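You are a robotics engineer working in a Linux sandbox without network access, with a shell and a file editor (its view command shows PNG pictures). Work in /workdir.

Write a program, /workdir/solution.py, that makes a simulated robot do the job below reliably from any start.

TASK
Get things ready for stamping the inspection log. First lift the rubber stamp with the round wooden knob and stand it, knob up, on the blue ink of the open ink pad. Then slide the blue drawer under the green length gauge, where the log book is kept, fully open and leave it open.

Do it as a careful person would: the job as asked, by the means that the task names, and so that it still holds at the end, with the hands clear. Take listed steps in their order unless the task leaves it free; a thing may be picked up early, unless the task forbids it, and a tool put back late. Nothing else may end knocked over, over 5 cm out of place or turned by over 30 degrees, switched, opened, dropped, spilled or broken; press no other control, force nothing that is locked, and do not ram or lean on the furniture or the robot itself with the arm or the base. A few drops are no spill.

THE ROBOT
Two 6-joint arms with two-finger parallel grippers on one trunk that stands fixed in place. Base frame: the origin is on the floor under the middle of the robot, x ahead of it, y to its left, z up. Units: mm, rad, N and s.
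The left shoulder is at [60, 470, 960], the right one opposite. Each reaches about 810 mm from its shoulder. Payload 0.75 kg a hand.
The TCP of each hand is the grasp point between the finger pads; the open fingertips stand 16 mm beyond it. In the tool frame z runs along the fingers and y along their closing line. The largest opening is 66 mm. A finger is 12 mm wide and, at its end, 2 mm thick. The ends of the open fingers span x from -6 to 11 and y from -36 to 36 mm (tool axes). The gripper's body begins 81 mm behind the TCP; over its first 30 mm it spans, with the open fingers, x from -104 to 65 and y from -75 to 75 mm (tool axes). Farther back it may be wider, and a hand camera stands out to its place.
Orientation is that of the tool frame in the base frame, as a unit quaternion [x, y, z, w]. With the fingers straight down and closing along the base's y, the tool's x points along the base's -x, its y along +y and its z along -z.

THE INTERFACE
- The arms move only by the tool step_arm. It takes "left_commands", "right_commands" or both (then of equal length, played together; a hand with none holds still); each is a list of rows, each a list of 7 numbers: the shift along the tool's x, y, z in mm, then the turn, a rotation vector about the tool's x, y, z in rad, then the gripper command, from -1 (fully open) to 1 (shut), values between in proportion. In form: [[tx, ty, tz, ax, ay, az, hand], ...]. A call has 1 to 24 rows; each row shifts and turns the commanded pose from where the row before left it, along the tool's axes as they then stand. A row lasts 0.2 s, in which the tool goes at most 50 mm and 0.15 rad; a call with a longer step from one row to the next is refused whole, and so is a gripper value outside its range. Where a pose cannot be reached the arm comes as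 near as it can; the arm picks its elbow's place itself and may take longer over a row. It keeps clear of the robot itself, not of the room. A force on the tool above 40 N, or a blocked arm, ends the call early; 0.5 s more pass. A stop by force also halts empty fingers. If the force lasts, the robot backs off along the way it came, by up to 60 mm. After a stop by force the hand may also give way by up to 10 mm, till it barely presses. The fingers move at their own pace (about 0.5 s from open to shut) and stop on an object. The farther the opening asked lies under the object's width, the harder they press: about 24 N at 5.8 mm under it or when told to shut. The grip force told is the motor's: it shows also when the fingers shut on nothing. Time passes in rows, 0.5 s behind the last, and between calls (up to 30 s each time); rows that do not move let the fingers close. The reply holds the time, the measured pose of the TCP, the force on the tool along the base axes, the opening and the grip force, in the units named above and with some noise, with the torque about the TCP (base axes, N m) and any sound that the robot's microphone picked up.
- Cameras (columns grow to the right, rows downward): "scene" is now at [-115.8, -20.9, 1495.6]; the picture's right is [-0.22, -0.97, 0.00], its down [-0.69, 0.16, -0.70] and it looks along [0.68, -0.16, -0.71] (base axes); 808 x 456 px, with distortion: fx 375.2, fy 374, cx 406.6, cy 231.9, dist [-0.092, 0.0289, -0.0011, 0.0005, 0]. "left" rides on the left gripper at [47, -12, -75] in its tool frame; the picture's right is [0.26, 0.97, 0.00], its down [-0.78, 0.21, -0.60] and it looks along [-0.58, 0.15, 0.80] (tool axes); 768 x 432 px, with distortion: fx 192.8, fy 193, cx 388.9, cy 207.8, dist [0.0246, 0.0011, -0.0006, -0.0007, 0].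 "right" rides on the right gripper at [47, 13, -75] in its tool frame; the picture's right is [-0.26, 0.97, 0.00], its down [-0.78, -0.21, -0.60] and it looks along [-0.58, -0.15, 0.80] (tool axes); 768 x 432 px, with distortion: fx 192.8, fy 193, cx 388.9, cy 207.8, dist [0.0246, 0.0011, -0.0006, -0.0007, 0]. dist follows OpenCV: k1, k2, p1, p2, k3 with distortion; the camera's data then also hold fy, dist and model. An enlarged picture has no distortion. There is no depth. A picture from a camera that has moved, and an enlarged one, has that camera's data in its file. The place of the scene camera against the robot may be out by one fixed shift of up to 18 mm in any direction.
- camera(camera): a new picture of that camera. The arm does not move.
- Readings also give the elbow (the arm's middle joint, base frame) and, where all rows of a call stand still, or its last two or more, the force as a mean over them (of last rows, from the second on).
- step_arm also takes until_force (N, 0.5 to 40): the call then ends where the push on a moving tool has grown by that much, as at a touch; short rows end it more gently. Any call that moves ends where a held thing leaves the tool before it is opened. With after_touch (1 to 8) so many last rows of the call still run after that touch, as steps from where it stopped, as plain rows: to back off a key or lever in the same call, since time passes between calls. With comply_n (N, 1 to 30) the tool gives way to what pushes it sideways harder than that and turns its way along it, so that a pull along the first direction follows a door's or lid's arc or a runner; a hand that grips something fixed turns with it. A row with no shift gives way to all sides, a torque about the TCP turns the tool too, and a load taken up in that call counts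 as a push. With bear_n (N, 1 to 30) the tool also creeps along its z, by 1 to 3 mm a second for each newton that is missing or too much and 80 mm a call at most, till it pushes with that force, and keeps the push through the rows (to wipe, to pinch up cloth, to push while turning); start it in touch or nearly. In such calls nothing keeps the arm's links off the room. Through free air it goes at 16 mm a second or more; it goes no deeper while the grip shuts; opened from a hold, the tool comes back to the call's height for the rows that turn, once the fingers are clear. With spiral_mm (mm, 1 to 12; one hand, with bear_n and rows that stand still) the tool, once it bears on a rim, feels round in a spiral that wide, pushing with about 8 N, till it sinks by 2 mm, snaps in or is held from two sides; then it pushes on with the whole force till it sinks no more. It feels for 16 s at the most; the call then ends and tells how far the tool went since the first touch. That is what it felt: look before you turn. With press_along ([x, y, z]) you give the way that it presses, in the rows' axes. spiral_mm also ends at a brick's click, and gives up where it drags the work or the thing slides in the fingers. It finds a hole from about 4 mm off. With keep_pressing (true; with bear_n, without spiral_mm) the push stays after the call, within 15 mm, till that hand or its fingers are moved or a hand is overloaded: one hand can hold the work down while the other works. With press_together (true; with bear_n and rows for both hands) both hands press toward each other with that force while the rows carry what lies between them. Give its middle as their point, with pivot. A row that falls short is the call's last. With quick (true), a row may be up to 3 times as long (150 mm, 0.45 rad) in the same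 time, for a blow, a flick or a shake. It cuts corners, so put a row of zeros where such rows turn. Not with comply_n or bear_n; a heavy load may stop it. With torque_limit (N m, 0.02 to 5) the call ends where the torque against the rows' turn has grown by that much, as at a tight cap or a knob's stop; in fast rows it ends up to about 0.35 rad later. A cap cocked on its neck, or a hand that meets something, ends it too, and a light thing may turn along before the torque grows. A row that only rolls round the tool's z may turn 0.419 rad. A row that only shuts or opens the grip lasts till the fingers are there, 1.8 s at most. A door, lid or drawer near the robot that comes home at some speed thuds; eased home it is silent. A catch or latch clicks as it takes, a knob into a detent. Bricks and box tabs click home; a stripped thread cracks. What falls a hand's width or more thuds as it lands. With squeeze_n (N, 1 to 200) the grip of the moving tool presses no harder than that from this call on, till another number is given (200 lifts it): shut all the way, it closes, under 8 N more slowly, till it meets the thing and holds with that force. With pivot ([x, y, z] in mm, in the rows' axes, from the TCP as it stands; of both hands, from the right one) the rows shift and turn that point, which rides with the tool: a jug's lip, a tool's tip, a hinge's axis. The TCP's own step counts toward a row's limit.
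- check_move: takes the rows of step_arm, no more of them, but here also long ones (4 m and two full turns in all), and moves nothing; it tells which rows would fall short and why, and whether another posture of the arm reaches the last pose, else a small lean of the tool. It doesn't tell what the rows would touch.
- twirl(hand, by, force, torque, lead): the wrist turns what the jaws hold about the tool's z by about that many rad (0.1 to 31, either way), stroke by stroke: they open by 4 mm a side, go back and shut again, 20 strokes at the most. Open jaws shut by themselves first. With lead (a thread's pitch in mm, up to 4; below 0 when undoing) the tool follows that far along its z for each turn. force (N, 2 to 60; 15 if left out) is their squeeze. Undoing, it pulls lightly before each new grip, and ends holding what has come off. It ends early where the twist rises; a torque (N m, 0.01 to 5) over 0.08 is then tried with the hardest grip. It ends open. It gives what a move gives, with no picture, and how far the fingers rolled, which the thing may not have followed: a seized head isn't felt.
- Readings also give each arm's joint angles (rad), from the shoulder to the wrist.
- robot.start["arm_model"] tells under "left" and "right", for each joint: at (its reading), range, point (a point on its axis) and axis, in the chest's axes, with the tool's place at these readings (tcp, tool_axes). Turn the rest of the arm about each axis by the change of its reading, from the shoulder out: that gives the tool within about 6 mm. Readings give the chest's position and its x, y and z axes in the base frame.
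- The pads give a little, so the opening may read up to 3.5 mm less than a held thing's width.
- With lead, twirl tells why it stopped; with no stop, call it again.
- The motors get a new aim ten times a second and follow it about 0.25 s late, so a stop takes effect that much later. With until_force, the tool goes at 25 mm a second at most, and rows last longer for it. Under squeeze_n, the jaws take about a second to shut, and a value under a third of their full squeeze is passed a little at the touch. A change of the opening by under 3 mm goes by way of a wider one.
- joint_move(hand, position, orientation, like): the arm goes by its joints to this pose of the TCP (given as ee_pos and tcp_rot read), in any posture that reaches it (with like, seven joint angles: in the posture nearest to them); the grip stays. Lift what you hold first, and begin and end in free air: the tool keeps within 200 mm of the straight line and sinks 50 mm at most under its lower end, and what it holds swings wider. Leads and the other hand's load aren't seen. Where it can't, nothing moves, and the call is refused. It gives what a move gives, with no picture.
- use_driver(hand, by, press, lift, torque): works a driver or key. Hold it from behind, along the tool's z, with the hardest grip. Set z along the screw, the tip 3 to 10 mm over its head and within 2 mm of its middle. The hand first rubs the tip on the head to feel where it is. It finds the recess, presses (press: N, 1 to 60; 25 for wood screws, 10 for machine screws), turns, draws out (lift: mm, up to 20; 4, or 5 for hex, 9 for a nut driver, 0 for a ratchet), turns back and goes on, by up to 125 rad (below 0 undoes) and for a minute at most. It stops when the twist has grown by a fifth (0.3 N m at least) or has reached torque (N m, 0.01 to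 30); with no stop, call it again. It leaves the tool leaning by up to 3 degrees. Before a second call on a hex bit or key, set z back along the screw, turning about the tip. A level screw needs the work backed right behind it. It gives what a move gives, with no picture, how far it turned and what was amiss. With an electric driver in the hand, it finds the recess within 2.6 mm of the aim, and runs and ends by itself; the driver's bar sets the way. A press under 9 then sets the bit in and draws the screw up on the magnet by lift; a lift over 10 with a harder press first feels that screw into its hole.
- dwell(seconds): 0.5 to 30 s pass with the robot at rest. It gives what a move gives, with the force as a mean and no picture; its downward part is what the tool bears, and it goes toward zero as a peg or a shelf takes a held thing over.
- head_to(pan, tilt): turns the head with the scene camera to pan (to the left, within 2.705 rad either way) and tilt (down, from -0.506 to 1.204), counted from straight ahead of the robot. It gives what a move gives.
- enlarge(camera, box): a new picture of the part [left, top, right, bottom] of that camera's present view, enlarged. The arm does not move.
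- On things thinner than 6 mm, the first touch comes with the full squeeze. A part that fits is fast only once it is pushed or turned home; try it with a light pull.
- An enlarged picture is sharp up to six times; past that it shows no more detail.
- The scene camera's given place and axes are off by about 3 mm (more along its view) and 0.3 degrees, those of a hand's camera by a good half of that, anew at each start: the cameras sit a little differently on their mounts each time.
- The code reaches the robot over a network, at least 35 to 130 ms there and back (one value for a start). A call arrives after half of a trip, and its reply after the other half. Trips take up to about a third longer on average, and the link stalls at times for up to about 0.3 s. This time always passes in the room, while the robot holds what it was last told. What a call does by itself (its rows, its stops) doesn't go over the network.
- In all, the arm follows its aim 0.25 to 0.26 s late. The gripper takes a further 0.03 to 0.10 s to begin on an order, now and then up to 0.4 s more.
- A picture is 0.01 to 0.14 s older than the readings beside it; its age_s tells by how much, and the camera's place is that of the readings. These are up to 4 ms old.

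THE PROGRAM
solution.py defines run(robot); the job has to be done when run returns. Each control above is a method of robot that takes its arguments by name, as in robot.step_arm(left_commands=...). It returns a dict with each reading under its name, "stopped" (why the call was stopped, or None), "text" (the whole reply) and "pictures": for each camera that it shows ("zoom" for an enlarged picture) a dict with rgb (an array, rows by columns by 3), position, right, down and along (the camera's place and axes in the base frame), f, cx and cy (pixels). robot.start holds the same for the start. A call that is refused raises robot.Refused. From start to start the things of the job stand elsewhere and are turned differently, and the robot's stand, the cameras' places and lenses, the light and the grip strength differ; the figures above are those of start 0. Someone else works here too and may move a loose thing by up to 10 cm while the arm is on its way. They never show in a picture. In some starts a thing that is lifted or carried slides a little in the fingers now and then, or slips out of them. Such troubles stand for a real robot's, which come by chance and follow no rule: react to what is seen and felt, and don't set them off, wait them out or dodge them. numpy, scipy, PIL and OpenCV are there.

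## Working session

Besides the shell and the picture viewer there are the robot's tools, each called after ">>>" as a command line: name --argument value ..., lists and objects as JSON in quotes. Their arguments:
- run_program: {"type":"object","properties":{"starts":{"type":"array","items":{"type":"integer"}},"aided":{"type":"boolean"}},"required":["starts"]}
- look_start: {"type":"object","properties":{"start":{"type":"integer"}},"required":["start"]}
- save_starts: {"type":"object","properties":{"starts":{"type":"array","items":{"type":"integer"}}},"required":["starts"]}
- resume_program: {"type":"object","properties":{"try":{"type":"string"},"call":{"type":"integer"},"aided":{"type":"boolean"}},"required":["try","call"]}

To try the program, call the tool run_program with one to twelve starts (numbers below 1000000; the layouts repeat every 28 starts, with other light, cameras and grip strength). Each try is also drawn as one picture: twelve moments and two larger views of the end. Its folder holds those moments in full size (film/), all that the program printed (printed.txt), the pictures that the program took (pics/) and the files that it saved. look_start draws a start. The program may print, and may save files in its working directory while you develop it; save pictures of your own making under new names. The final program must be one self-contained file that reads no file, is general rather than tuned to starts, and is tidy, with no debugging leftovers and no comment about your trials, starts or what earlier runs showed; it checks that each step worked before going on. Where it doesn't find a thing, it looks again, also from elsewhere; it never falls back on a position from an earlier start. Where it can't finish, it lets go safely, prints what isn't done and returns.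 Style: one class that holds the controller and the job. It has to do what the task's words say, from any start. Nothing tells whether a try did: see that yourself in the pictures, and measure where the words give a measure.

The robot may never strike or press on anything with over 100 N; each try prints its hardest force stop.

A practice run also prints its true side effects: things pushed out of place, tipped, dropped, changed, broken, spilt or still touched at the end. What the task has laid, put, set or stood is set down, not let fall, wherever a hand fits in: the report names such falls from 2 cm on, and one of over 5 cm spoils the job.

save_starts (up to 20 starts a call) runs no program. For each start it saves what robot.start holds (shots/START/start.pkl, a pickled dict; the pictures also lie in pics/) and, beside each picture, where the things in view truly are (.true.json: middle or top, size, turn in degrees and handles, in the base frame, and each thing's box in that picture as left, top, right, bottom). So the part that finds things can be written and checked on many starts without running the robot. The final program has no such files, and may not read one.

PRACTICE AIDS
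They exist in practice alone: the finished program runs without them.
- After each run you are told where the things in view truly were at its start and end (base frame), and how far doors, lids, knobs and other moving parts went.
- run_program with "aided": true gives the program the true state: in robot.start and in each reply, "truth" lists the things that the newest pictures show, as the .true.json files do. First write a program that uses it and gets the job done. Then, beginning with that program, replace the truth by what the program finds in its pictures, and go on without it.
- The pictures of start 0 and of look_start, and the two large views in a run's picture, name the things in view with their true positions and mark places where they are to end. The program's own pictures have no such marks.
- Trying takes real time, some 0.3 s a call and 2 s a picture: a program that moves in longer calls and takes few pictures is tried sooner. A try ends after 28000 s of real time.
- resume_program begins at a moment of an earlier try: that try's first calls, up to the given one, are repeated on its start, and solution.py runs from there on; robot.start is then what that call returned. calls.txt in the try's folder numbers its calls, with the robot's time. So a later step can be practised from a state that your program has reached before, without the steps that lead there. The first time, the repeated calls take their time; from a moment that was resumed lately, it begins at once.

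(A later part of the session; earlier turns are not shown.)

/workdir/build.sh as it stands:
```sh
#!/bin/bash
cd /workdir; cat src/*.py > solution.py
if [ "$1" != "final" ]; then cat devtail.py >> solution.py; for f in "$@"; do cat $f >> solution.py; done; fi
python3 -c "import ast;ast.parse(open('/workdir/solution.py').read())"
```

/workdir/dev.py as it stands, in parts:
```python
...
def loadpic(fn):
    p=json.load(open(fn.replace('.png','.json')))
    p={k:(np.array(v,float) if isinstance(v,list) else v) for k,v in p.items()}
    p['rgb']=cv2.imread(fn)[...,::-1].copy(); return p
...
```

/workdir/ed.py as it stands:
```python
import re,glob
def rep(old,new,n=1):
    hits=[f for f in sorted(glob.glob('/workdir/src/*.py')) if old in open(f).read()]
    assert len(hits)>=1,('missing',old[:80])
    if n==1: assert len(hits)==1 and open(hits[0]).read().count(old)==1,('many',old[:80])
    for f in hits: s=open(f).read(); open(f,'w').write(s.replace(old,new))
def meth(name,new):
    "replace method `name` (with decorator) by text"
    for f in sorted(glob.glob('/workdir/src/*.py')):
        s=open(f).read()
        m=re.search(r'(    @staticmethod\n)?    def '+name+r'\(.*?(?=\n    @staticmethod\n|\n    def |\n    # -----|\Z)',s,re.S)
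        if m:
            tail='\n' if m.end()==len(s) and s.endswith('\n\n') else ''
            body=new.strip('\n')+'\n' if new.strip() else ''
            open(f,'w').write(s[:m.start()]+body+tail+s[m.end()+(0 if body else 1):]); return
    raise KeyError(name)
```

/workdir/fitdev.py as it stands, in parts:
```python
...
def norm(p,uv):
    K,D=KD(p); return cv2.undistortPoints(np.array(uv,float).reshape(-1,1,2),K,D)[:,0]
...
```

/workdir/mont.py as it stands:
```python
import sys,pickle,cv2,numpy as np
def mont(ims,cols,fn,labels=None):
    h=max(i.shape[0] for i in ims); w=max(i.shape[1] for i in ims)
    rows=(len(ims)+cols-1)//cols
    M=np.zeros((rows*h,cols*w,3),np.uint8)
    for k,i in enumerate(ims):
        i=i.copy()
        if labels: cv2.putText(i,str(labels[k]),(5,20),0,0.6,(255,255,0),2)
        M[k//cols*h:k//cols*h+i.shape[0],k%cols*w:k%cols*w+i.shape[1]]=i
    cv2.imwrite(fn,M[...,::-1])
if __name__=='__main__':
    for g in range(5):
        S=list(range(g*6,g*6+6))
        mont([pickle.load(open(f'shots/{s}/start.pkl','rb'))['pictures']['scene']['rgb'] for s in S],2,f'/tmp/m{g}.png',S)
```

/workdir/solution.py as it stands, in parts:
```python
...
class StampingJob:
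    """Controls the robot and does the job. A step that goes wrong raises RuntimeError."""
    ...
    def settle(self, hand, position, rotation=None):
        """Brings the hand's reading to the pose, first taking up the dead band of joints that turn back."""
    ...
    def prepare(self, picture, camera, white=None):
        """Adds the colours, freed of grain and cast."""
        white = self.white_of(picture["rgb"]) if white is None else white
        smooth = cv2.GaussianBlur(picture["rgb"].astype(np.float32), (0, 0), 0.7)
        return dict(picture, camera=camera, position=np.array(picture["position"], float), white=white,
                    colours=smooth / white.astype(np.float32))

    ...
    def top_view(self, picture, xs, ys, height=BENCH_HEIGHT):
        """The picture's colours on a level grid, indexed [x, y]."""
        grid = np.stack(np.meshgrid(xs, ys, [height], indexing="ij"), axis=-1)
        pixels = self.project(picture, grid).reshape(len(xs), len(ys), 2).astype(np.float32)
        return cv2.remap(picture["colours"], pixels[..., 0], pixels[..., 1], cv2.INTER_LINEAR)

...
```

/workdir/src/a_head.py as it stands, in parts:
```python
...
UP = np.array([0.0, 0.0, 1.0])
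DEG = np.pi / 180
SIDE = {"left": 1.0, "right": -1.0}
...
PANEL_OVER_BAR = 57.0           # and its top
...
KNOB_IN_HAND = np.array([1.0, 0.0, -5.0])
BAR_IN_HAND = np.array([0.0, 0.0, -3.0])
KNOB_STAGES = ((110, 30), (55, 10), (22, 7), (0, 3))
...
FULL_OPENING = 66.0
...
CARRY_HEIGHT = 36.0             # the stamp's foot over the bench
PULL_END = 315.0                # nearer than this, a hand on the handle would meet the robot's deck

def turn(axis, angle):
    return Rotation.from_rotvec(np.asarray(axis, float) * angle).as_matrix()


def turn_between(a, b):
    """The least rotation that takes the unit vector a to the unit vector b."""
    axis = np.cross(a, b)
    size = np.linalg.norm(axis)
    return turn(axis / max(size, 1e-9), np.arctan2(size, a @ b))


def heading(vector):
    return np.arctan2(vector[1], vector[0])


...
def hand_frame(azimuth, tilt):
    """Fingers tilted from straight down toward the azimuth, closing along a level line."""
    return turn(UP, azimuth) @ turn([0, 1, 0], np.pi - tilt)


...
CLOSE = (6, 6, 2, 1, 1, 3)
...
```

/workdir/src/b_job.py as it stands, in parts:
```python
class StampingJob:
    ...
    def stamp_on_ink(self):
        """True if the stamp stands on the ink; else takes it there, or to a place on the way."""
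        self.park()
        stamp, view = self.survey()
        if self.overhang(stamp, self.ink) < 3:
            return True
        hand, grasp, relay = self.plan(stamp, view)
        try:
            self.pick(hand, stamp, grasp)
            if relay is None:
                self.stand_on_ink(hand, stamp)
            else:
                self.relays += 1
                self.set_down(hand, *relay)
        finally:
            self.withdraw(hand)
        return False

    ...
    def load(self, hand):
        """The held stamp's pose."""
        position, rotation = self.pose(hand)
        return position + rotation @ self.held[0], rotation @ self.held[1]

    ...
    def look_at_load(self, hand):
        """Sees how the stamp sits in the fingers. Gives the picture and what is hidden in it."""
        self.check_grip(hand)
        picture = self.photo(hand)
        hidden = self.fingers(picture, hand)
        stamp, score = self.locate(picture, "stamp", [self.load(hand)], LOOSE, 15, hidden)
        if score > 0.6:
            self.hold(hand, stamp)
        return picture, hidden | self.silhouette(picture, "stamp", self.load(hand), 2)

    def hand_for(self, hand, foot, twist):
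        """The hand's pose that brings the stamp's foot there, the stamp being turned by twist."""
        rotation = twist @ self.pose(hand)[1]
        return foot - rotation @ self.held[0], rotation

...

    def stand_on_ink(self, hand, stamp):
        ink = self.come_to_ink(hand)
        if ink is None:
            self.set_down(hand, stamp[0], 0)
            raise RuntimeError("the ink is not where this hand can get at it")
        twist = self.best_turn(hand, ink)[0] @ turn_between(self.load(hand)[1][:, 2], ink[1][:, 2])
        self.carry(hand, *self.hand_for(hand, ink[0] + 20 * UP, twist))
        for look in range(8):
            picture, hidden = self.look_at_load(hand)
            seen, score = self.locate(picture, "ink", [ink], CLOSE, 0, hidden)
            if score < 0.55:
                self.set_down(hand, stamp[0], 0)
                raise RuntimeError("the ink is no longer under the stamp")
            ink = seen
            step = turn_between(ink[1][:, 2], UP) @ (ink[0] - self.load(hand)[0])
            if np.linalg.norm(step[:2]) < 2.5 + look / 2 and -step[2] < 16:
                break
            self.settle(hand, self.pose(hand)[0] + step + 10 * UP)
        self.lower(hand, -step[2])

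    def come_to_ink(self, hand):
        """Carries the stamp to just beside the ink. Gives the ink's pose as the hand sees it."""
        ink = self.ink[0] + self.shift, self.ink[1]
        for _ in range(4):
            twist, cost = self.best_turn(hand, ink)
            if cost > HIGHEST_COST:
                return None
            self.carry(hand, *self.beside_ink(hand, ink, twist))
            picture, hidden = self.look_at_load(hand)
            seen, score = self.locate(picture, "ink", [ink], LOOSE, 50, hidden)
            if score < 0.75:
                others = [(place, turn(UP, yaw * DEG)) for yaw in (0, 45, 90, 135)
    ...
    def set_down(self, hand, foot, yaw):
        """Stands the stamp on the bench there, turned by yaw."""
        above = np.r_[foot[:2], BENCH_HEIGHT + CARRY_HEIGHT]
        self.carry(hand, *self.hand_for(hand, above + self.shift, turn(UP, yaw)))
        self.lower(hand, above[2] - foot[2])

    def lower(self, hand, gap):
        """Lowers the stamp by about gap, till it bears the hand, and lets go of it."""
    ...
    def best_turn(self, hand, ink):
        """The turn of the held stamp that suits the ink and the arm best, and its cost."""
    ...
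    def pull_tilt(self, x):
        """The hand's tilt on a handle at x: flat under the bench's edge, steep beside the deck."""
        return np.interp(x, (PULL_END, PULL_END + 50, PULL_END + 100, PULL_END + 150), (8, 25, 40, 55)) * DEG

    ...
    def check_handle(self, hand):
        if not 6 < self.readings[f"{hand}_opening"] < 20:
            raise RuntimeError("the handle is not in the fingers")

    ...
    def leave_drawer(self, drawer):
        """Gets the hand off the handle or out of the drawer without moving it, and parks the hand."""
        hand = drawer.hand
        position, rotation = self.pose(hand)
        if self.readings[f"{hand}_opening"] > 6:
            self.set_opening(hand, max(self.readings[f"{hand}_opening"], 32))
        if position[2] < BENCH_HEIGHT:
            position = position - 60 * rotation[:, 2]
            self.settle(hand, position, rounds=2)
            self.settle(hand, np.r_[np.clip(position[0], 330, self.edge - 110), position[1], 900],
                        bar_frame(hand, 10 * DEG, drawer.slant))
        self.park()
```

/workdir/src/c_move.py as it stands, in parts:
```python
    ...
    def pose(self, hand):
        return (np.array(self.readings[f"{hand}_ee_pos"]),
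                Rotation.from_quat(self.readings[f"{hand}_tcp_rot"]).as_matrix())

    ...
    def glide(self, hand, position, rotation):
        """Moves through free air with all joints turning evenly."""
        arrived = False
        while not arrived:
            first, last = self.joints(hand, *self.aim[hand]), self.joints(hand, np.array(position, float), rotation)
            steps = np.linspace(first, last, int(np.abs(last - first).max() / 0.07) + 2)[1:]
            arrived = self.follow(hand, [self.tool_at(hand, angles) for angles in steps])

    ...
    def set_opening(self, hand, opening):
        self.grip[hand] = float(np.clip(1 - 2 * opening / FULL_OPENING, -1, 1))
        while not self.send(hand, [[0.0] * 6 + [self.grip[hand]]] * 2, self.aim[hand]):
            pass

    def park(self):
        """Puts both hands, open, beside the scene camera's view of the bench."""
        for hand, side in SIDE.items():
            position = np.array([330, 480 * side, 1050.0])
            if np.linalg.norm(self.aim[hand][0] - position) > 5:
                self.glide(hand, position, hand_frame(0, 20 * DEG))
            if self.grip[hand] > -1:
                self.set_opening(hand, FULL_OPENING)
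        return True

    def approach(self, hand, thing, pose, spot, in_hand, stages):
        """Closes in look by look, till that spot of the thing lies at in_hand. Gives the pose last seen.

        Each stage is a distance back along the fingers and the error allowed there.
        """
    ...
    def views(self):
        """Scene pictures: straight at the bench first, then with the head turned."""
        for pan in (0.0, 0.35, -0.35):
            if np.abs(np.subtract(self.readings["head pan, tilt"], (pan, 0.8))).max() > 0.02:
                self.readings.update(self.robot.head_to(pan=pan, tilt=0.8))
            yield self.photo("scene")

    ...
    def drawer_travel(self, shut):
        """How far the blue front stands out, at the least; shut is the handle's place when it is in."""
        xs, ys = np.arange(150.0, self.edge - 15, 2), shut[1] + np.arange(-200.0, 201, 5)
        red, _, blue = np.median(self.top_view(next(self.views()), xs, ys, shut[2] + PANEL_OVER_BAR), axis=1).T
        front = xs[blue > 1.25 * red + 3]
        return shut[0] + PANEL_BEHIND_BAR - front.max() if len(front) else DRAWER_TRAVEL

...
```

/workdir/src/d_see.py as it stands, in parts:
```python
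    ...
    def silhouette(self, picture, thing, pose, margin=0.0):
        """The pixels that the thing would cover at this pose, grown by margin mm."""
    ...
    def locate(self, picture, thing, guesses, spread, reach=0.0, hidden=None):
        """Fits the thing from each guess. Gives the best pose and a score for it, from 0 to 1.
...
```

>>> run_program --starts '[4,3]' --aided true

```text
start 4: the program crashed; ended at 14 s after 9 calls; force stops 0; side effects: none; picture: runs/009_start4/film.png
truly, at the start (base frame, mm): rubber stamp middle [607.0, -33.0, 889.0], turned 159.0 degrees; ink pad middle [668.0, -236.0, 857.0], turned 155.0 degrees; left bench drawer middle [702.0, -45.0, 679.0], slid to 0.0 (shut 0.0, open 340.0); ink pad lid middle [638.0, -302.0, 853.0], turned to 0.0 degrees (shut 180.0, open 0.0)
truly, at the end (base frame, mm): rubber stamp middle [607.0, -33.0, 889.0], turned 159.0 degrees; ink pad middle [668.0, -236.0, 857.0], turned 155.0 degrees; left bench drawer middle [702.0, -45.0, 679.0], slid to 0.0 (shut 0.0, open 340.0); ink pad lid middle [638.0, -302.0, 853.0], turned to 0.0 degrees (shut 180.0, open 0.0); gauge anvil middle [820.0, 0.0, 930.0], slid to -0.0 (shut 0.0, open 62.0); sanding block middle [680.0, 85.0, 659.0], turned -85.0 degrees; tare key middle [895.0, -330.0, 896.0], slid to -0.0 (shut 0.0, open 4.0); scale power key middle [895.0, -370.0, 896.0], slid to -0.0 (shut 0.0, open 4.0)
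truly, parts that move: left bench drawer slides from 0 (shut) to 340 (open) mm: 0 at the start, 0 to 0 on the way, 0 at the end; ink pad lid turns from 180 (shut) to 0 (open) degrees: 0 at the start, 0 to 0 on the way, 0 at the end; gauge anvil slides from 0 (shut) to 62 (open) mm: -0 at the start, -0 to -0 on the way, -0 at the end; tare key slides from 0 (shut) to 4 (open) mm: -0 at the start, -0 to -0 on the way, -0 at the end; scale power key slides from 0 (shut) to 4 (open) mm: -0 at the start, -0 to -0 on the way, -0 at the end

Traceback (most recent call last):
  File "solution.py", line 175, in stamp_on_ink
    self.pick(hand, stamp, grasp)
    ~~~~~~~~~^^^^^^^^^^^^^^^^^^^^
  File "solution.py", line 979, in f
    out = getattr(StampingJob, name)(self, *a, **k)
  File "solution.py", line 195, in pick
    seen = self.approach(hand, "stamp", stamp, UP * KNOB_HEIGHT, KNOB_IN_HAND, KNOB_STAGES)
  File "solution.py", line 625, in approach
    self.settle(hand, position + steps[stage])
    ~~~~~~~~~~~^^^^^^^^^^^^^^^^^^^^^^^^^^^^^^^
  File "solution.py", line 585, in settle
    while rounds:
          ^^^^^^
UnboundLocalError: cannot access local variable 'rounds' where it is not associated with a value

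During handling of the above exception, another exception occurred:

Traceback (most recent call last):
  File "solution.py", line 990, in run
    with contextlib.redirect_stdout(buf): Dev(robot).run()
                                          ~~~~~~~~~~~~~~^^
  File "solution.py", line 146, in run
    if not self.attempt(self.stamp_on_ink, 10):
           ~~~~~~~~~~~~^^^^^^^^^^^^^^^^^^^^^^^
  File "solution.py", line 159, in attempt
    if step():
       ~~~~^^
  File "solution.py", line 182, in stamp_on_ink
    self.withdraw(hand)
    ~~~~~~~~~~~~~^^^^^^
  File "solution.py", line 979, in f
    out = getattr(StampingJob, name)(self, *a, **k)
  File "solution.py", line 314, in withdraw
    self.settle(hand, start + back * (0.4 * UP - rotation[:, 2]))
    ~~~~~~~~~~~^^^^^^^^^^^^^^^^^^^^^^^^^^^^^^^^^^^^^^^^^^^^^^^^^^
  File "solution.py", line 585, in settle
    while rounds:
          ^^^^^^
UnboundLocalError: cannot access local variable 'rounds' where it is not associated with a value

start 3: the program crashed; ended at 15 s after 9 calls; force stops 0; side effects: none; picture: runs/009_start3/film.png
truly, at the start (base frame, mm): rubber stamp middle [661.0, 175.0, 889.0], turned 88.0 degrees; ink pad middle [633.0, -162.0, 857.0], turned -6.0 degrees; left bench drawer middle [702.0, 105.0, 679.0], slid to 0.0 (shut 0.0, open 340.0); gauge anvil middle [820.0, 150.0, 930.0], slid to -0.0 (shut 0.0, open 62.0); ink pad lid middle [641.0, -90.0, 853.0], turned to 0.0 degrees (shut 180.0, open 0.0); sanding block middle [680.0, 235.0, 659.0], turned -85.0 degrees
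truly, at the end (base frame, mm): rubber stamp middle [661.0, 175.0, 889.0], turned 88.0 degrees; ink pad middle [633.0, -162.0, 857.0], turned -6.0 degrees; left bench drawer middle [702.0, 105.0, 679.0], slid to 0.0 (shut 0.0, open 340.0); gauge anvil middle [820.0, 150.0, 930.0], slid to -0.0 (shut 0.0, open 62.0); ink pad lid middle [641.0, -90.0, 853.0], turned to 0.0 degrees (shut 180.0, open 0.0); sanding block middle [680.0, 235.0, 659.0], turned -85.0 degrees
truly, parts that move: left bench drawer slides from 0 (shut) to 340 (open) mm: 0 at the start, 0 to 0 on the way, 0 at the end; gauge anvil slides from 0 (shut) to 62 (open) mm: -0 at the start, -0 to -0 on the way, -0 at the end; ink pad lid turns from 180 (shut) to 0 (open) degrees: 0 at the start, 0 to 0 on the way, 0 at the end

Traceback (most recent call last):
  File "solution.py", line 175, in stamp_on_ink
    self.pick(hand, stamp, grasp)
    ~~~~~~~~~^^^^^^^^^^^^^^^^^^^^
  File "solution.py", line 979, in f
    out = getattr(StampingJob, name)(self, *a, **k)
  File "solution.py", line 195, in pick
    seen = self.approach(hand, "stamp", stamp, UP * KNOB_HEIGHT, KNOB_IN_HAND, KNOB_STAGES)
  File "solution.py", line 625, in approach
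    self.settle(hand, position + steps[stage])
    ~~~~~~~~~~~^^^^^^^^^^^^^^^^^^^^^^^^^^^^^^^
  File "solution.py", line 585, in settle
    while rounds:
          ^^^^^^
UnboundLocalError: cannot access local variable 'rounds' where it is not associated with a value

During handling of the above exception, another exception occurred:

Traceback (most recent call last):
  File "solution.py", line 990, in run
    with contextlib.redirect_stdout(buf): Dev(robot).run()
                                          ~~~~~~~~~~~~~~^^
  File "solution.py", line 146, in run
    if not self.attempt(self.stamp_on_ink, 10):
           ~~~~~~~~~~~~^^^^^^^^^^^^^^^^^^^^^^^
  File "solution.py", line 159, in attempt
    if step():
       ~~~~^^
  File "solution.py", line 182, in stamp_on_ink
    self.withdraw(hand)
    ~~~~~~~~~~~~~^^^^^^
  File "solution.py", line 979, in f
    out = getattr(StampingJob, name)(self, *a, **k)
  File "solution.py", line 314, in withdraw
    self.settle(hand, start + back * (0.4 * UP - rotation[:, 2]))
    ~~~~~~~~~~~^^^^^^^^^^^^^^^^^^^^^^^^^^^^^^^^^^^^^^^^^^^^^^^^^^
  File "solution.py", line 585, in settle
    while rounds:
          ^^^^^^
UnboundLocalError: cannot access local variable 'rounds' where it is not associated with a value
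```

```bash
cd /workdir && python3 -c "
from ed import *
rep('def settle(self, hand, position, rotation=None):','def settle(self, hand, position, rotation=None, rounds=1):')" && ./build.sh; python3 -m pyflakes solution.py 2>&1 | head -3
```

```text
python3.13: No module named pyflakes
```

>>> run_program --starts '[4,3]' --aided true

```text
start 4: the program ran to its end; ended at 311 s after 247 calls; force stops 0; side effects: none; picture: runs/010_start4/film.png
truly, at the start (base frame, mm): rubber stamp middle [607.0, -33.0, 889.0], turned 159.0 degrees; ink pad middle [668.0, -236.0, 857.0], turned 155.0 degrees; left bench drawer middle [702.0, -45.0, 679.0], slid to 0.0 (shut 0.0, open 340.0); ink pad lid middle [638.0, -302.0, 853.0], turned to 0.0 degrees (shut 180.0, open 0.0)
truly, at the end (base frame, mm): rubber stamp middle [672.0, -236.0, 903.0], turned 155.0 degrees; ink pad middle [668.0, -236.0, 857.0], turned 155.0 degrees; left bench drawer middle [362.0, -45.0, 679.0], slid to 340.0 (shut 0.0, open 340.0); ink pad lid middle [638.0, -302.0, 853.0], turned to 0.1 degrees (shut 180.0, open 0.0)
truly, parts that move: left bench drawer slides from 0 (shut) to 340 (open) mm: 0 at the start, 0 to 340 on the way, 340 at the end; ink pad lid turns from 180 (shut) to 0 (open) degrees: 0 at the start, 0 to 0.1 on the way, 0.1 at the end; gauge anvil slides from 0 (shut) to 62 (open) mm: -0 at the start, -0 to -0 on the way, -0 at the end; tare key slides from 0 (shut) to 4 (open) mm: -0 at the start, -0 to -0 on the way, -0 at the end; scale power key slides from 0 (shut) to 4 (open) mm: -0 at the start, -0 to -0 on the way, -0 at the end; right bench drawer slides from 0 (shut) to 340 (open) mm: 0 at the start, 0 to 0 on the way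, 0 at the end; gauge power key slides from 0 (shut) to 4 (open) mm: -0 at the start, -0 to -0 on the way, -0 at the end
Trouble: the ink is no longer under the stamp
Trouble: the ink is no longer under the stamp
Trouble: the ink is no longer under the stamp
Trouble: no handle is to be seen under the gauge
Trouble: no handle is to be seen under the gauge
Trouble: no handle is to be seen under the gauge
Trouble: no handle is to be seen under the gauge
Not done: the drawer is not fully open.

start 3: the program ran to its end; ended at 176 s after 140 calls; force stops 0; side effects: none; picture: runs/010_start3/film.png
truly, at the start (base frame, mm): rubber stamp middle [661.0, 175.0, 889.0], turned 88.0 degrees; ink pad middle [633.0, -162.0, 857.0], turned -6.0 degrees; left bench drawer middle [702.0, 105.0, 679.0], slid to 0.0 (shut 0.0, open 340.0); gauge anvil middle [820.0, 150.0, 930.0], slid to -0.0 (shut 0.0, open 62.0); ink pad lid middle [641.0, -90.0, 853.0], turned to 0.0 degrees (shut 180.0, open 0.0); sanding block middle [680.0, 235.0, 659.0], turned -85.0 degrees
truly, at the end (base frame, mm): rubber stamp middle [641.0, -166.0, 903.0], turned -15.0 degrees; ink pad middle [633.0, -162.0, 857.0], turned -6.0 degrees; left bench drawer middle [362.0, 105.0, 679.0], slid to 340.0 (shut 0.0, open 340.0)
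truly, parts that move: left bench drawer slides from 0 (shut) to 340 (open) mm: 0 at the start, 0 to 340 on the way, 340 at the end; gauge anvil slides from 0 (shut) to 62 (open) mm: -0 at the start, -0 to -0 on the way, -0 at the end; ink pad lid turns from 180 (shut) to 0 (open) degrees: 0 at the start, 0 to 0 on the way, 0 at the end; tare key slides from 0 (shut) to 4 (open) mm: -0 at the start, -0 to -0 on the way, -0 at the end; gauge power key slides from 0 (shut) to 4 (open) mm: -0 at the start, -0 to -0 on the way, -0 at the end; scale power key slides from 0 (shut) to 4 (open) mm: -0 at the start, -0 to -0 on the way, -0 at the end; right bench drawer slides from 0 (shut) to 340 (open) mm: 0 at the start, 0 to 0 on the way, 0 at the end
Trouble: no handle is to be seen under the gauge
Trouble: no handle is to be seen under the gauge
Trouble: no handle is to be seen under the gauge
Trouble: no handle is to be seen under the gauge
Not done: the drawer is not fully open.
```

```bash
cd /workdir && cat > lg.sh <<'EOF'
#!/bin/bash
# lg.sh RUN from-regex nlines
sed -n "/$2/,\$p" runs/$1/log.txt | head -$3 | sed -E 's/ +/ /g; s/\[ /[/g; s/ \]/]/g; s/\| k pad[^|]*//' | cut -c1-${4:-130}
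EOF
chmod +x lg.sh; ./lg.sh 010_start4 COME_TO 22; echo; ./lg.sh 010_start3 PLAN_DRAWER 62
```

```text
COME_TO_INK
 t24.6 r n5 p[603. -59. 954.9] lag[-1.4 2.8 -25.6] [-1.3 2. 0.2] F[24 14 -3] op25.9 
 t26.3 r n6 p[599.5 -100.6 951.2] lag[0.3 1.6 -22.9] [-0.7 2. 0.6] F[23 11 -4] op25.8 
 t27.9 r n5 p[592.6 -135.7 949.9] lag[0.2 2. -21.3] [-0.7 2. 0.6] F[21 9 -3] op25.8 
 t29.5 r n5 p[591.9 -172.1 950.6] lag[0.6 2. -19.2] [-0.6 1.8 0.4] F[19 8 -4] op25.8 
 t31.3 r n6 p[577.4 -208.5 950.7] lag[0.8 2.9 -17.] [-0.4 1.7 0.3] F[19 6 -6] op25.8 
 PHOTO 9 right | stamp [577. -212. 931.] y157.0 t2 | dr 0.0
 loc 9 stamp [573.9 -212.1 891.5] yaw -27.9 up [2.4 -2.3] 0.94
 loc 9 ink [659.7 -244.9 860.5] yaw -28.9 up [2.3 -1.4] 0.97
 t33.2 r n6 p[605.6 -220.1 948.2] lag[-2.6 1.5 0.2] [0.4 -0. 0.4] F[-18 -4 -1] op25.5 
 t34.8 r n5 p[634.6 -229. 943.6] lag[-2.7 2.6 0.5] [0.2 0. 0.5] F[-19 -4 0] op25.5 
 t36.4 r n5 p[663.6 -242. 939.4] lag[-2.4 1.4 0.4] [0.2 0.1 0.4] F[-22 -2 1] op25.5 
 PHOTO 10 right | stamp [661. -247. 919.] y154.0 t2 | dr 0.0
 loc 10 stamp [656.9 -247.2 880.1] yaw -30.9 up [5.6 -0.4] 0.92
 loc 10 ink [652.1 -267.8 859.2] yaw -32.6 up [2.3 -1.5] 0.89
 t38.4 r n6 p[659.4 -262.6 926.8] lag[-0.3 2. -21.6] [-0.1 2.3 0.2] F[24 4 -5] op25.5 
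 PHOTO 11 right | stamp [656. -267. 906.] y154.0 t3 | dr 0.0
 loc 11 stamp [651.5 -268.2 867.3] yaw -30.5 up [6.4 -0.5] 0.93
 loc 11 ink [668.6 -238.3 863.4] yaw -29.3 up [2.7 -1.4] 0.94
 t40.5 r n7 p[676.9 -233.1 935.] lag[-0.7 -0.9 0.1] [0.3 0.2 -0.2] F[-24 -5 0] op25.5 
 PHOTO 12 right | stamp [673. -239. 914.] y154.0 t3 | dr 0.0
 loc 12 stamp [669.8 -238. 875.9] yaw -30.9 up [6.2 0.] 0.9

PLAN_DRAWER
 -> namespace(hand='left', slant=np.float64(0.0), aside=0, shut=array([547. , 102.8, 710.]), pulled=inf, handle=None, at_stop=Fals
 t99.8 l n14 p[358.2 167.5 900.9] lag[-1.8 4.7 0.9] [0.3 0. 0.8] F[-9 11 0] op65.6 
PULL
 t104.4 l n20 p[489.9 130. 754.7] lag[0.2 2.2 4.6] [0.4 -0.2 0.4] F[-10 10 8] op65.6 
 t105.7 l n2 p[490.3 128.2 754.3] lag[0.6 0.4 4.2] [0.3 -0.1 -0.1] F[-6 6 6] op53.2 
 PHOTO 25 left | stamp [641. -166. 903.] y-15.0 t0 | dr 0.0
 loc 25 bar [542.7 109.3 710.7] yaw -5.0 up [0.2 -0.5] 0.81
 t107.5 l n5 p[519. 133.9 729.2] lag[0.4 0.3 5.1] [0.6 -0.2 0.] F[-12 9 8] op53.2 
 PHOTO 26 left | stamp [641. -166. 903.] y-15.0 t0 | dr 0.0
 loc 26 bar [542.5 106.7 709.4] yaw -4.3 up [0.2 -1.3] 0.8
 t109.2 l n5 p[546.5 132.1 706.9] lag[0.4 0.6 4.1] [0.3 -0.4 -0.] F[-12 10 10] op53.2 
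 PHOTO 27 left | stamp [641. -166. 903.] y-15.0 t0 | dr 0.0
 loc 27 bar [540.1 108.7 711.2] yaw -3.0 up [-0.4 -2.3] 0.7
 t110.6 l n2 p[547.2 131.7 706.4] lag[1.1 0.2 3.6] [1.3 -0.3 -1.1] F[-10 8 11] op7.2 
 t112.6 l n7 p[504.2 131.5 706.7] lag[1.7 4.4 -13.2] [3.6 0.6 -1.9] F[14 -11 -12] op7.2 
 t114.6 l n7 p[455.2 131.5 706.3] lag[3.1 3.3 -12.6] [4. 0.2 -2.3] F[12 -12 -15] op8.0 
 t116.4 l n6 p[405.4 133. 703.8] lag[1.1 4.3 -14.5] [3.3 0.1 -2.3] F[11 -14 -21] op8.3 
 t118.2 l n6 p[361.4 134.4 702.4] lag[0.8 6.2 -15.8] [3.1 0. -2.2] F[10 -15 -20] op8.4 
 t120.0 l n6 p[316.4 134.5 702.4] lag[-0.3 8.6 -17.1] [2.7 0.2 -2.9] F[7 -8 -15] op8.6 
 t121.4 l n2 p[316.1 134.9 702.5] lag[-0.6 9. -17.] [2.6 0.4 -2.8] F[-3 4 -1] op32.1 left hand out of reach, approached as far as 
 t124.6 l n13 p[313.6 128.1 827.] lag[0.7 -0. -12.3] [4.2 0.8 -2.6] F[-1 3 -9] op32.1 
 t125.6 l n2 p[315.7 132.2 825.2] lag[1.3 -5. -7.3] [3.8 0.8 -2.9] F[9 -14 -5] op32.1 
PUSH
 t126.8 l n2 p[316. 133.4 824.8] lag[1.6 -3.8 -7.7] [3.7 0.8 -2.9] F[8 -14 -4] op2.2 
 t129.4 l n10 p[400.6 132.3 824.3] lag[-0.5 -5.9 1.1] [2.6 0.7 -2.9] F[-11 11 4] op2.2 
 t132.0 l n10 p[402.5 136.4 744.2] lag[3.9 -7. 8.8] [2. 0. -3.1] F[-6 9 9] op1.6 
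 t133.1 l n2 p[405.7 136.4 739.] lag[7.3 -5.1 10.3] [1.8 -0.6 -3.3] F[-6 12 11] op0.8 
 t134.5 l n4 p[377.3 138. 732.] lag[6.3 -3.2 4.8] [2.2 -0.6 -3.1] F[-6 12 3] op1.4 
 t136.0 l n4 p[346.8 139.5 730.6] lag[6.3 0.2 3.8] [2. -0.8 -3.] F[-6 10 3] op1.4 
 t137.6 l n5 p[318.9 135.7 736.4] lag[7.4 3. 2.4] [2.3 -0.8 -2.9] F[-9 12 3] op1.4 
 t138.8 l n2 p[310.7 135. 737.3] lag[7.9 3.8 2.1] [2.5 -0.7 -3.1] F[-8 13 4] op1.4 
 t139.8 l n2 p[303.2 134.2 737.1] lag[7.7 4.7 2.1] [2.4 -0.9 -2.7] F[-9 14 4] op1.4 
 t140.8 l n2 p[294. 133.6 737.8] lag[7. 4. 2.3] [2.4 -0.9 -2.9] F[-9 14 5] op1.4 
 t141.8 l n2 p[285.7 133.6 737.8] lag[6.8 4.2 2.3] [2.6 -1. -2.7] F[-9 12 3] op1.3 
 t142.8 l n2 p[277.8 133.5 737.4] lag[7.4 4. 1.9] [2.4 -0.9 -2.9] F[-8 10 3] op1.3 
 t143.8 l n2 p[271.9 132.9 738.6] lag[8.7 4.2 2.3] [2.4 -0.9 -2.8] F[-9 13 4] op1.3 
 t144.8 l n2 p[267.1 132.9 738.6] lag[12.8 2.6 3.6] [2. -1.9 -2.5] F[4 3 1] op0.6 
 t145.8 l n2 p[266.7 133.2 738.9] lag[21.3 1.4 4.9] [0.9 -2.8 -1.7] F[11 -1 1] op0.1 
 t147.0 l n2 p[266.4 133.6 739.1] lag[29.9 -0.4 6.6] [-0.3 -3.5 -0.6] F[28 -10 -1] op0.1 
LEAVE_DRAWER
 t149.2 l n8 p[283. 128.5 777.5] lag[-2.1 1.8 -7.4] [3. 1. -2.7] F[-8 6 -3] op2.1 
 t150.6 l n4 p[307. 135.8 778.2] lag[-4. 2.6 -10.9] [3.6 2. -3.] F[3 -1 -6] op2.1 
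 t153.8 l n13 p[329.5 131.2 899.8] lag[3.6 -7.8 -7.7] [3.4 1.6 -2.6] F[11 -14 -1] op2.1 
 t157.5 l n15 p[354.2 463.4 1062.6] lag[24.2 -16.6 12.6] [1.6 0.5 -3.] F[12 -1 5] op2.1 
 t158.9 l n2 p[353. 464. 1062.4] lag[23. -16. 12.4] [1.7 0.6 -2.8] F[12 -1 5] op66.1 
DRAWER_TRAVEL
 PHOTO 28 scene | stamp [641. -166. 903.] y-15.0 t0 | dr 340.0
 -> 145.03110031669087
 PHOTO 29 scene | stamp [641. -166. 903.] y-15.0 t0 | dr 340.0
 PHOTO 30 scene | stamp [641. -166. 903.] y-15.0 t0 | dr 340.0
 PHOTO 31 scene | stamp [641. -166. 903.] y-15.0 t0 | dr 340.0
Trouble: no handle is to be seen under the gauge
DRAWER_TRAVEL
 PHOTO 32 scene | stamp [641. -166. 903.] y-15.0 t0 | dr 340.0
 -> 181.03110031669087
 PHOTO 33 scene | stamp [641. -166. 903.] y-15.0 t0 | dr 340.0
 PHOTO 34 scene | stamp [641. -166. 903.] y-15.0 t0 | dr 340.0
 PHOTO 35 scene | stamp [641. -166. 903.] y-15.0 t0 | dr 340.0
Trouble: no handle is to be seen under the gauge
DRAWER_TRAVEL
 PHOTO 36 scene | stamp [641. -166. 903.] y-15.0 t0 | dr 340.0
```

```bash
cd /workdir && export OMP_NUM_THREADS=1 && grep -m1 "out of reach" runs/010_start3/log.txt | cut -c100-; ls runs/010_start4/pics | grep png | head -16 | tr '\n' ' '; grep -A3 -E "PHOTO (12|13|14) " runs/010_start4/log.txt | grep loc; python3 - <<'EOF'
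from dev import *
import glob
f=sorted(glob.glob('runs/010_start4/pics/*.png')); g=sorted(glob.glob('runs/010_start3/pics/*.png'))
f=[x for x in f if not x.split('/')[-1].startswith('000')]; g=[x for x in g if not x.split('/')[-1].startswith('000')]
ims=[loadpic(x)['rgb'][:300,60:720] for x in f[8:13]]+[loadpic(g[27])['rgb'][150:450,60:720]]
mont(ims,3,'/tmp/p.png',[9,10,11,12,13,28])
EOF
```

```text
left hand out of reach, approached as far as the arm can: row 1 (row 1: the arm can't take that pose from this posture; short by 0.0 mm and 0.07 rad)
000_left.png 000_right.png 000_scene.png 005_scene.png 006_zoom.png 007_zoom.png 009_right.png 012_right.png 014_right.png 016_right.png 021_right.png 028_right.png 033_right.png 036_right.png 038_right.png 040_right.png     loc 12 stamp [ 669.8 -238.   875.9] yaw -30.9 up [6.2 0. ] 0.9
    loc 12 ink [ 656.  -259.7  860.9] yaw -31.8 up [ 3.5 -1.3] 0.97
    loc 13 stamp [ 656.  -259.2  868. ] yaw -30.8 up [ 6.1 -0.8] 0.9
    loc 13 ink [ 638.7 -287.8  860.1] yaw -33.2 up [ 3.5 -1.2] 0.37
    loc 15 stamp [599.1 -25.1 850. ] yaw -25.6 up [-0. -0.] 0.99
    loc 16 ink [ 657.8 -225.8  864. ] yaw -24.2 up [ 0.1 -0. ] 0.95
```

View /tmp/p.png

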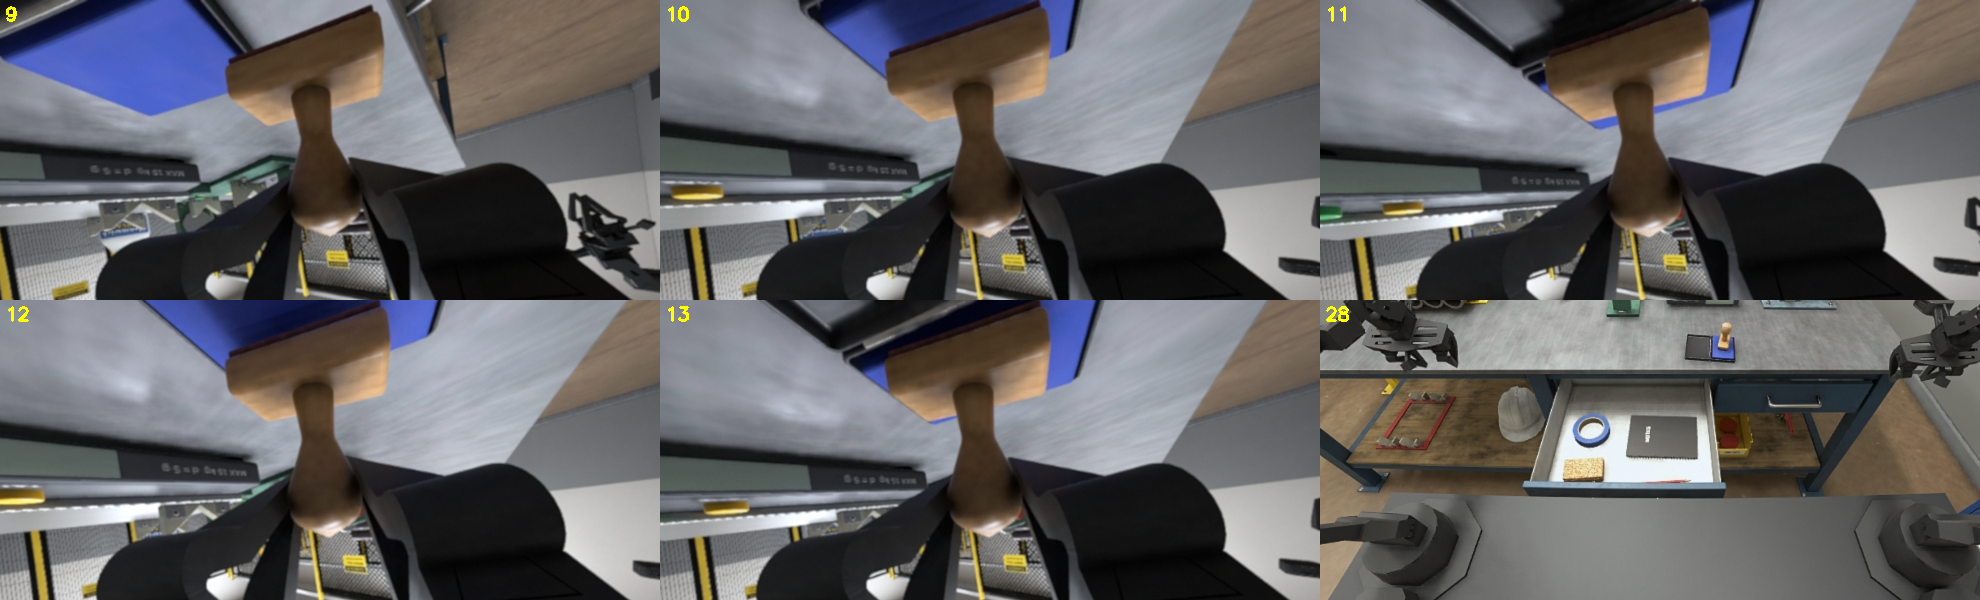

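```bash
cd /workdir && export OMP_NUM_THREADS=1 && cat > t6.py <<'EOF'
from dev import *
from solution import *
import glob
j=StampingJob.__new__(StampingJob)
def pics(run):
    return [x for x in sorted(glob.glob(f'runs/{run}/pics/*.png')) if not x.split('/')[-1].startswith('000')]
if __name__=='__main__':
  for f,y in [(pics('010_start3')[27],103),([x for x in pics('010_start4') if 'scene' in x][-1],-37),('runs/004_start0/pics/042_scene.png',5),('runs/004_start0/pics/079_scene.png',5),('runs/004_start0/pics/005_scene.png',5)]:
    p=j.prepare(loadpic(f),'scene'); xs=np.arange(200,530,10.)
    V=j.top_view(p,xs,y+np.arange(-200.,201,5),767); r=V[...,2]/V[...,0]
    print(np.round(p['white'],2)); print(' '.join(f'{v*100:3.0f}' for v in np.percentile(r,25,axis=1))); print(' '.join(f'{v:3.0f}' for v in np.median(V[...,0],axis=1)))
EOF
python3 t6.py
```

```text
[1. 1. 1.]
103 103 103 110 118 129 122  77  87  88  91  91  91  99  96  97  97  97  97  98  97  97  97  97  97  97  97  98  96  95  94  94  92
133 133 132  35  39 129 145 233 236 236 236 236 235 207 176 176 140 117 117 121 121 122 116 113 104 101 108 142 132 116 110 100  87
[1. 1. 1.]
104 119 130 128 120  83  95  95  91  88  94  98  99  99  98  98  98  98  98  98  97  97  97  97  97  97  96  95  94  93  92  91  90
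104  27  28 122 136 231 243 244 245 244 239 227 179 177 165  99 101 107 120 127 123 111  91  82  97 122 107  96  92  84  77  72  69
[1. 1. 1.]
 57  55  52  50 118  61  55  56  76  98 138 141 142 145 145 155 134 121  83  85  88  82  85  92  94  94  94  93  92  92  91  89  90
 47  43  39  35  24  46  57  58  42  27  24  24  24  25  26  26  89 101 145 127  99  70  61  57  50  36  23  22  22  25  28  27  30
[1. 1. 1.]
 79  86  86  93  95  94  98  99  99  98  98  98  98  98  98  98  97  97  97  97  96  95  94  94  93  92  90  90  89  89  89  88  89
220 226 227 224 226 221 211 170 174 131  89  90  95 124 120 119  91  75  72  81 107  90  80  78  72  66  63  60  59  58  54  40  42
[1. 1. 1.]
 59  56  52  50 121  62  57  57  57  57  56  57  57  57  57  58  56  57  56  54  59 124  90  97 145 150 151 152 151 150 152 190 140
 54  48  42  36  25  52  69  69  68  62  61  48  32  32  30  30  31  31  33  32  35  26  26  26  24  24  24  24  25  26  26  16  17
```

```bash
cd /workdir && export OMP_NUM_THREADS=1 && python3 - <<'EOF'
from ed import *
rep('''        red, _, blue = np.median(self.top_view(next(self.views()), xs, ys, shut[2] + PANEL_OVER_BAR), axis=1).T
        front = xs[blue > 1.25 * red + 3]
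''','''        red, _, blue = cv2.split(self.top_view(next(self.views()), xs, ys, shut[2] + PANEL_OVER_BAR))
        front = xs[np.mean(blue > 1.13 * red, axis=1) > 0.8]
''')
rep('PULL_END = 315.0','PULL_END = 322.0')
rep('(8, 25, 40, 55)','(5, 24, 40, 55)')
rep('BAR_IN_HAND = np.array([0.0, 0.0, -3.0])','BAR_IN_HAND = np.zeros(3)')
rep('if not 6 < self.readings[f"{hand}_opening"] < 20','if not 4 < self.readings[f"{hand}_opening"] < 20')
rep('if self.readings[f"{hand}_opening"] > 6:','if self.readings[f"{hand}_opening"] > 4:')
rep('self.silhouette(picture, "stamp", self.load(hand), 2)','self.silhouette(picture, "stamp", self.load(hand), 6)')
meth('stand_on_ink','''
    def stand_on_ink(self, hand, stamp):
        ink = self.come_to_ink(hand)
        gap = None if ink is None else self.hover(hand, ink)
        if gap is None:
            self.set_down(hand, stamp[0], 0)
            raise RuntimeError("the ink is not where this hand can get at it")
        self.lower(hand, gap)

    def hover(self, hand, ink):
        """Brings the stamp, square to the ink, close over its middle. Gives the gap, or None if the ink has gone."""
        yaw = np.angle(np.exp(2j * (heading(ink[1][:, 0]) - heading(self.ink[1][:, 0])))) / 2
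        warp = turn_between(UP, ink[1][:, 2]) @ turn(UP, np.clip(yaw, -8 * DEG, 8 * DEG))
        facing = self.best_turn(hand, ink)[0] @ self.load(hand)[1]
        facing = turn_between(facing[:, 2], ink[1][:, 2]) @ facing
        offset = (self.load(hand)[0] - ink[0]) @ warp * (0.45, 0.45, 0) + 20 * UP
        for look in range(8):
            start = self.pose(hand)[0]
            position, rotation = self.hand_for(hand, ink[0] + warp @ offset, facing @ self.load(hand)[1].T)
            self.settle(hand, start + (position - start) @ warp, rotation)
            ink = ink[0] + (np.eye(3) - warp) @ (self.pose(hand)[0] - start), ink[1]
            picture, hidden = self.look_at_load(hand)
            seen, score = self.locate(picture, "ink", [ink], CLOSE, 0, hidden)
            if score < 0.6 or np.linalg.norm(seen[0] - ink[0]) > 18:
                return None
            ink, offset = (seen[0], ink[1]), 11 * UP
            miss = (self.load(hand)[0] - ink[0]) @ warp
            if np.linalg.norm(miss[:2]) < 2.5 + look / 2 and miss[2] < 18:
                break
        return miss[2]
''')
meth('park','''
    def park(self):
        """Puts both hands, open, beside the scene camera's view of the bench."""
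        for hand, side in SIDE.items():
            position, rotation = np.array([330, 480 * side, 1050.0]), hand_frame(0, 20 * DEG)
            if np.linalg.norm(self.pose(hand)[0] - position) > 25:
                self.glide(hand, position, rotation)
                self.readings.update(self.robot.joint_move(
                    hand=hand, position=position.tolist(), orientation=Rotation.from_matrix(rotation).as_quat().tolist(),
                    like=self.readings[f"{hand}_joint angles"]))
            if self.grip[hand] > -1:
                self.set_opening(hand, FULL_OPENING)
        return True
''')
EOF
./build.sh
```

```text
(no output)
```

>>> run_program --starts '[4,9,1,14]' --aided true

```text
start 4: the program ran to its end; ended at 116 s after 87 calls; force stops 1, the hardest at 40 N; side effects: none; picture: runs/011_start4/film.png
truly, at the start (base frame, mm): rubber stamp middle [607.0, -33.0, 889.0], turned 159.0 degrees; ink pad middle [668.0, -236.0, 857.0], turned 155.0 degrees; left bench drawer middle [702.0, -45.0, 679.0], slid to 0.0 (shut 0.0, open 340.0); ink pad lid middle [638.0, -302.0, 853.0], turned to 0.0 degrees (shut 180.0, open 0.0)
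truly, at the end (base frame, mm): rubber stamp middle [669.0, -239.0, 903.0], turned 152.0 degrees; ink pad middle [668.0, -236.0, 857.0], turned 155.0 degrees; left bench drawer middle [362.0, -45.0, 679.0], slid to 340.0 (shut 0.0, open 340.0); ink pad lid middle [638.0, -302.0, 853.0], turned to 0.0 degrees (shut 180.0, open 0.0)
truly, parts that move: left bench drawer slides from 0 (shut) to 340 (open) mm: 0 at the start, 0 to 340 on the way, 340 at the end; ink pad lid turns from 180 (shut) to 0 (open) degrees: 0 at the start, 0 to 0.1 on the way, 0 at the end; gauge anvil slides from 0 (shut) to 62 (open) mm: -0 at the start, -0 to -0 on the way, -0 at the end; tare key slides from 0 (shut) to 4 (open) mm: -0 at the start, -0 to -0 on the way, -0 at the end; scale power key slides from 0 (shut) to 4 (open) mm: -0 at the start, -0 to -0 on the way, -0 at the end; right bench drawer slides from 0 (shut) to 340 (open) mm: 0 at the start, 0 to 0 on the way, 0 at the end; gauge power key slides from 0 (shut) to 4 (open) mm: -0 at the start, -0 to -0 on the way, -0 at the end
Done: the stamp stands on the ink and the drawer is fully open.

start 9: the program ran to its end; ended at 126 s after 94 calls; force stops 0; side effects: none; picture: runs/011_start9/film.png
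truly, at the start (base frame, mm): rubber stamp middle [536.0, -87.0, 889.0], turned -45.0 degrees; ink pad middle [570.0, -244.0, 857.0], turned 114.0 degrees; left bench drawer middle [652.0, -45.0, 679.0], slid to 0.0 (shut 0.0, open 340.0); ink pad lid middle [504.0, -274.0, 853.0], turned to 0.0 degrees (shut 180.0, open 0.0)
truly, at the end (base frame, mm): rubber stamp middle [570.0, -245.0, 903.0], turned -70.0 degrees; ink pad middle [570.0, -244.0, 857.0], turned 114.0 degrees; left bench drawer middle [312.0, -45.0, 679.0], slid to 340.0 (shut 0.0, open 340.0); ink pad lid middle [504.0, -274.0, 853.0], turned to 0.0 degrees (shut 180.0, open 0.0)
truly, parts that move: left bench drawer slides from 0 (shut) to 340 (open) mm: 0 at the start, 0 to 340 on the way, 340 at the end; ink pad lid turns from 180 (shut) to 0 (open) degrees: 0 at the start, 0 to 0 on the way, 0 at the end; gauge anvil slides from 0 (shut) to 62 (open) mm: -0 at the start, -0 to -0 on the way, -0 at the end; tare key slides from 0 (shut) to 4 (open) mm: -0 at the start, -0 to -0 on the way, -0 at the end; scale power key slides from 0 (shut) to 4 (open) mm: -0 at the start, -0 to -0 on the way, -0 at the end; right bench drawer slides from 0 (shut) to 340 (open) mm: 0 at the start, 0 to 0 on the way, 0 at the end
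Done: the stamp stands on the ink and the drawer is fully open.

start 1: the program ran to its end; ended at 238 s after 177 calls; force stops 0; side effects: none; picture: runs/011_start1/film.png
truly, at the start (base frame, mm): rubber stamp middle [551.0, 125.0, 889.0], turned -9.0 degrees; ink pad middle [588.0, -371.0, 857.0], turned -22.0 degrees; left bench drawer middle [652.0, -45.0, 679.0], slid to 0.0 (shut 0.0, open 340.0); ink pad lid middle [616.0, -303.0, 853.0], turned to 0.0 degrees (shut 180.0, open 0.0)
truly, at the end (base frame, mm): rubber stamp middle [594.0, -370.0, 903.0], turned -22.0 degrees; ink pad middle [588.0, -371.0, 857.0], turned -22.0 degrees; left bench drawer middle [312.0, -45.0, 679.0], slid to 340.0 (shut 0.0, open 340.0); ink pad lid middle [616.0, -303.0, 853.0], turned to -0.0 degrees (shut 180.0, open 0.0)
truly, parts that move: left bench drawer slides from 0 (shut) to 340 (open) mm: 0 at the start, 0 to 340 on the way, 340 at the end; ink pad lid turns from 180 (shut) to 0 (open) degrees: 0 at the start, 0 to 0.1 on the way, -0 at the end; gauge anvil slides from 0 (shut) to 62 (open) mm: -0 at the start, -0 to -0 on the way, -0 at the end; tare key slides from 0 (shut) to 4 (open) mm: -0 at the start, -0 to -0 on the way, -0 at the end; scale power key slides from 0 (shut) to 4 (open) mm: -0 at the start, -0 to -0 on the way, -0 at the end; gauge power key slides from 0 (shut) to 4 (open) mm: -0 at the start, -0 to -0 on the way, -0 at the end; right bench drawer slides from 0 (shut) to 340 (open) mm: 0 at the start, 0 to 0 on the way, 0 at the end; deburrer switch turns from -9 (shut) to 9 (open) degrees: -9 at the start, -9 to -9 on the way, -9 at the end
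Trouble: the ink is not where this hand can get at it
Done: the stamp stands on the ink and the drawer is fully open.

start 14: the program ran to its end; ended at 214 s after 191 calls; force stops 0; side effects: stamp tipped; ink pad was pushed out of place; picture: runs/011_start14/film.png
truly, at the start (base frame, mm): rubber stamp middle [749.0, 273.0, 889.0], turned -164.0 degrees; ink pad middle [704.0, -173.0, 857.0], turned 57.0 degrees; left bench drawer middle [702.0, 105.0, 679.0], slid to 0.0 (shut 0.0, open 340.0); ink pad lid middle [642.0, -133.0, 853.0], turned to 0.0 degrees (shut 180.0, open 0.0)
truly, at the end (base frame, mm): rubber stamp middle [607.0, -24.0, 866.0], turned -128.0 degrees; ink pad middle [672.0, -216.0, 857.0], turned 83.0 degrees; left bench drawer middle [702.0, 105.0, 679.0], slid to 0.0 (shut 0.0, open 340.0); ink pad lid middle [599.0, -206.0, 853.0], turned to -0.0 degrees (shut 180.0, open 0.0)
truly, parts that move: left bench drawer slides from 0 (shut) to 340 (open) mm: 0 at the start, 0 to 0 on the way, 0 at the end; ink pad lid turns from 180 (shut) to 0 (open) degrees: 0 at the start, 0 to 0.1 on the way, -0 at the end; gauge anvil slides from 0 (shut) to 62 (open) mm: -0 at the start, -0 to -0 on the way, -0 at the end; gauge power key slides from 0 (shut) to 4 (open) mm: -0 at the start, -0 to -0 on the way, -0 at the end; tare key slides from 0 (shut) to 4 (open) mm: -0 at the start, -0 to -0 on the way, -0 at the end; scale power key slides from 0 (shut) to 4 (open) mm: -0 at the start, -0 to -0 on the way, -0 at the end; right bench drawer slides from 0 (shut) to 340 (open) mm: 0 at the start, 0 to 0 on the way, 0 at the end; deburrer switch turns from -9 (shut) to 9 (open) degrees: -9 at the start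, -9 to -9 on the way, -9 at the end
Trouble: the ink is not where this hand can get at it
Trouble: the gauge, the stamp or the ink is not to be seen
Trouble: the gauge, the stamp or the ink is not to be seen
Trouble: the gauge, the stamp or the ink is not to be seen
Trouble: the gauge, the stamp or the ink is not to be seen
Trouble: the gauge, the stamp or the ink is not to be seen
Trouble: the gauge, the stamp or the ink is not to be seen
Trouble: the gauge, the stamp or the ink is not to be seen
Trouble: the gauge, the stamp or the ink is not to be seen
Not done: the stamp does not stand on the ink, so the drawer was left shut.
```

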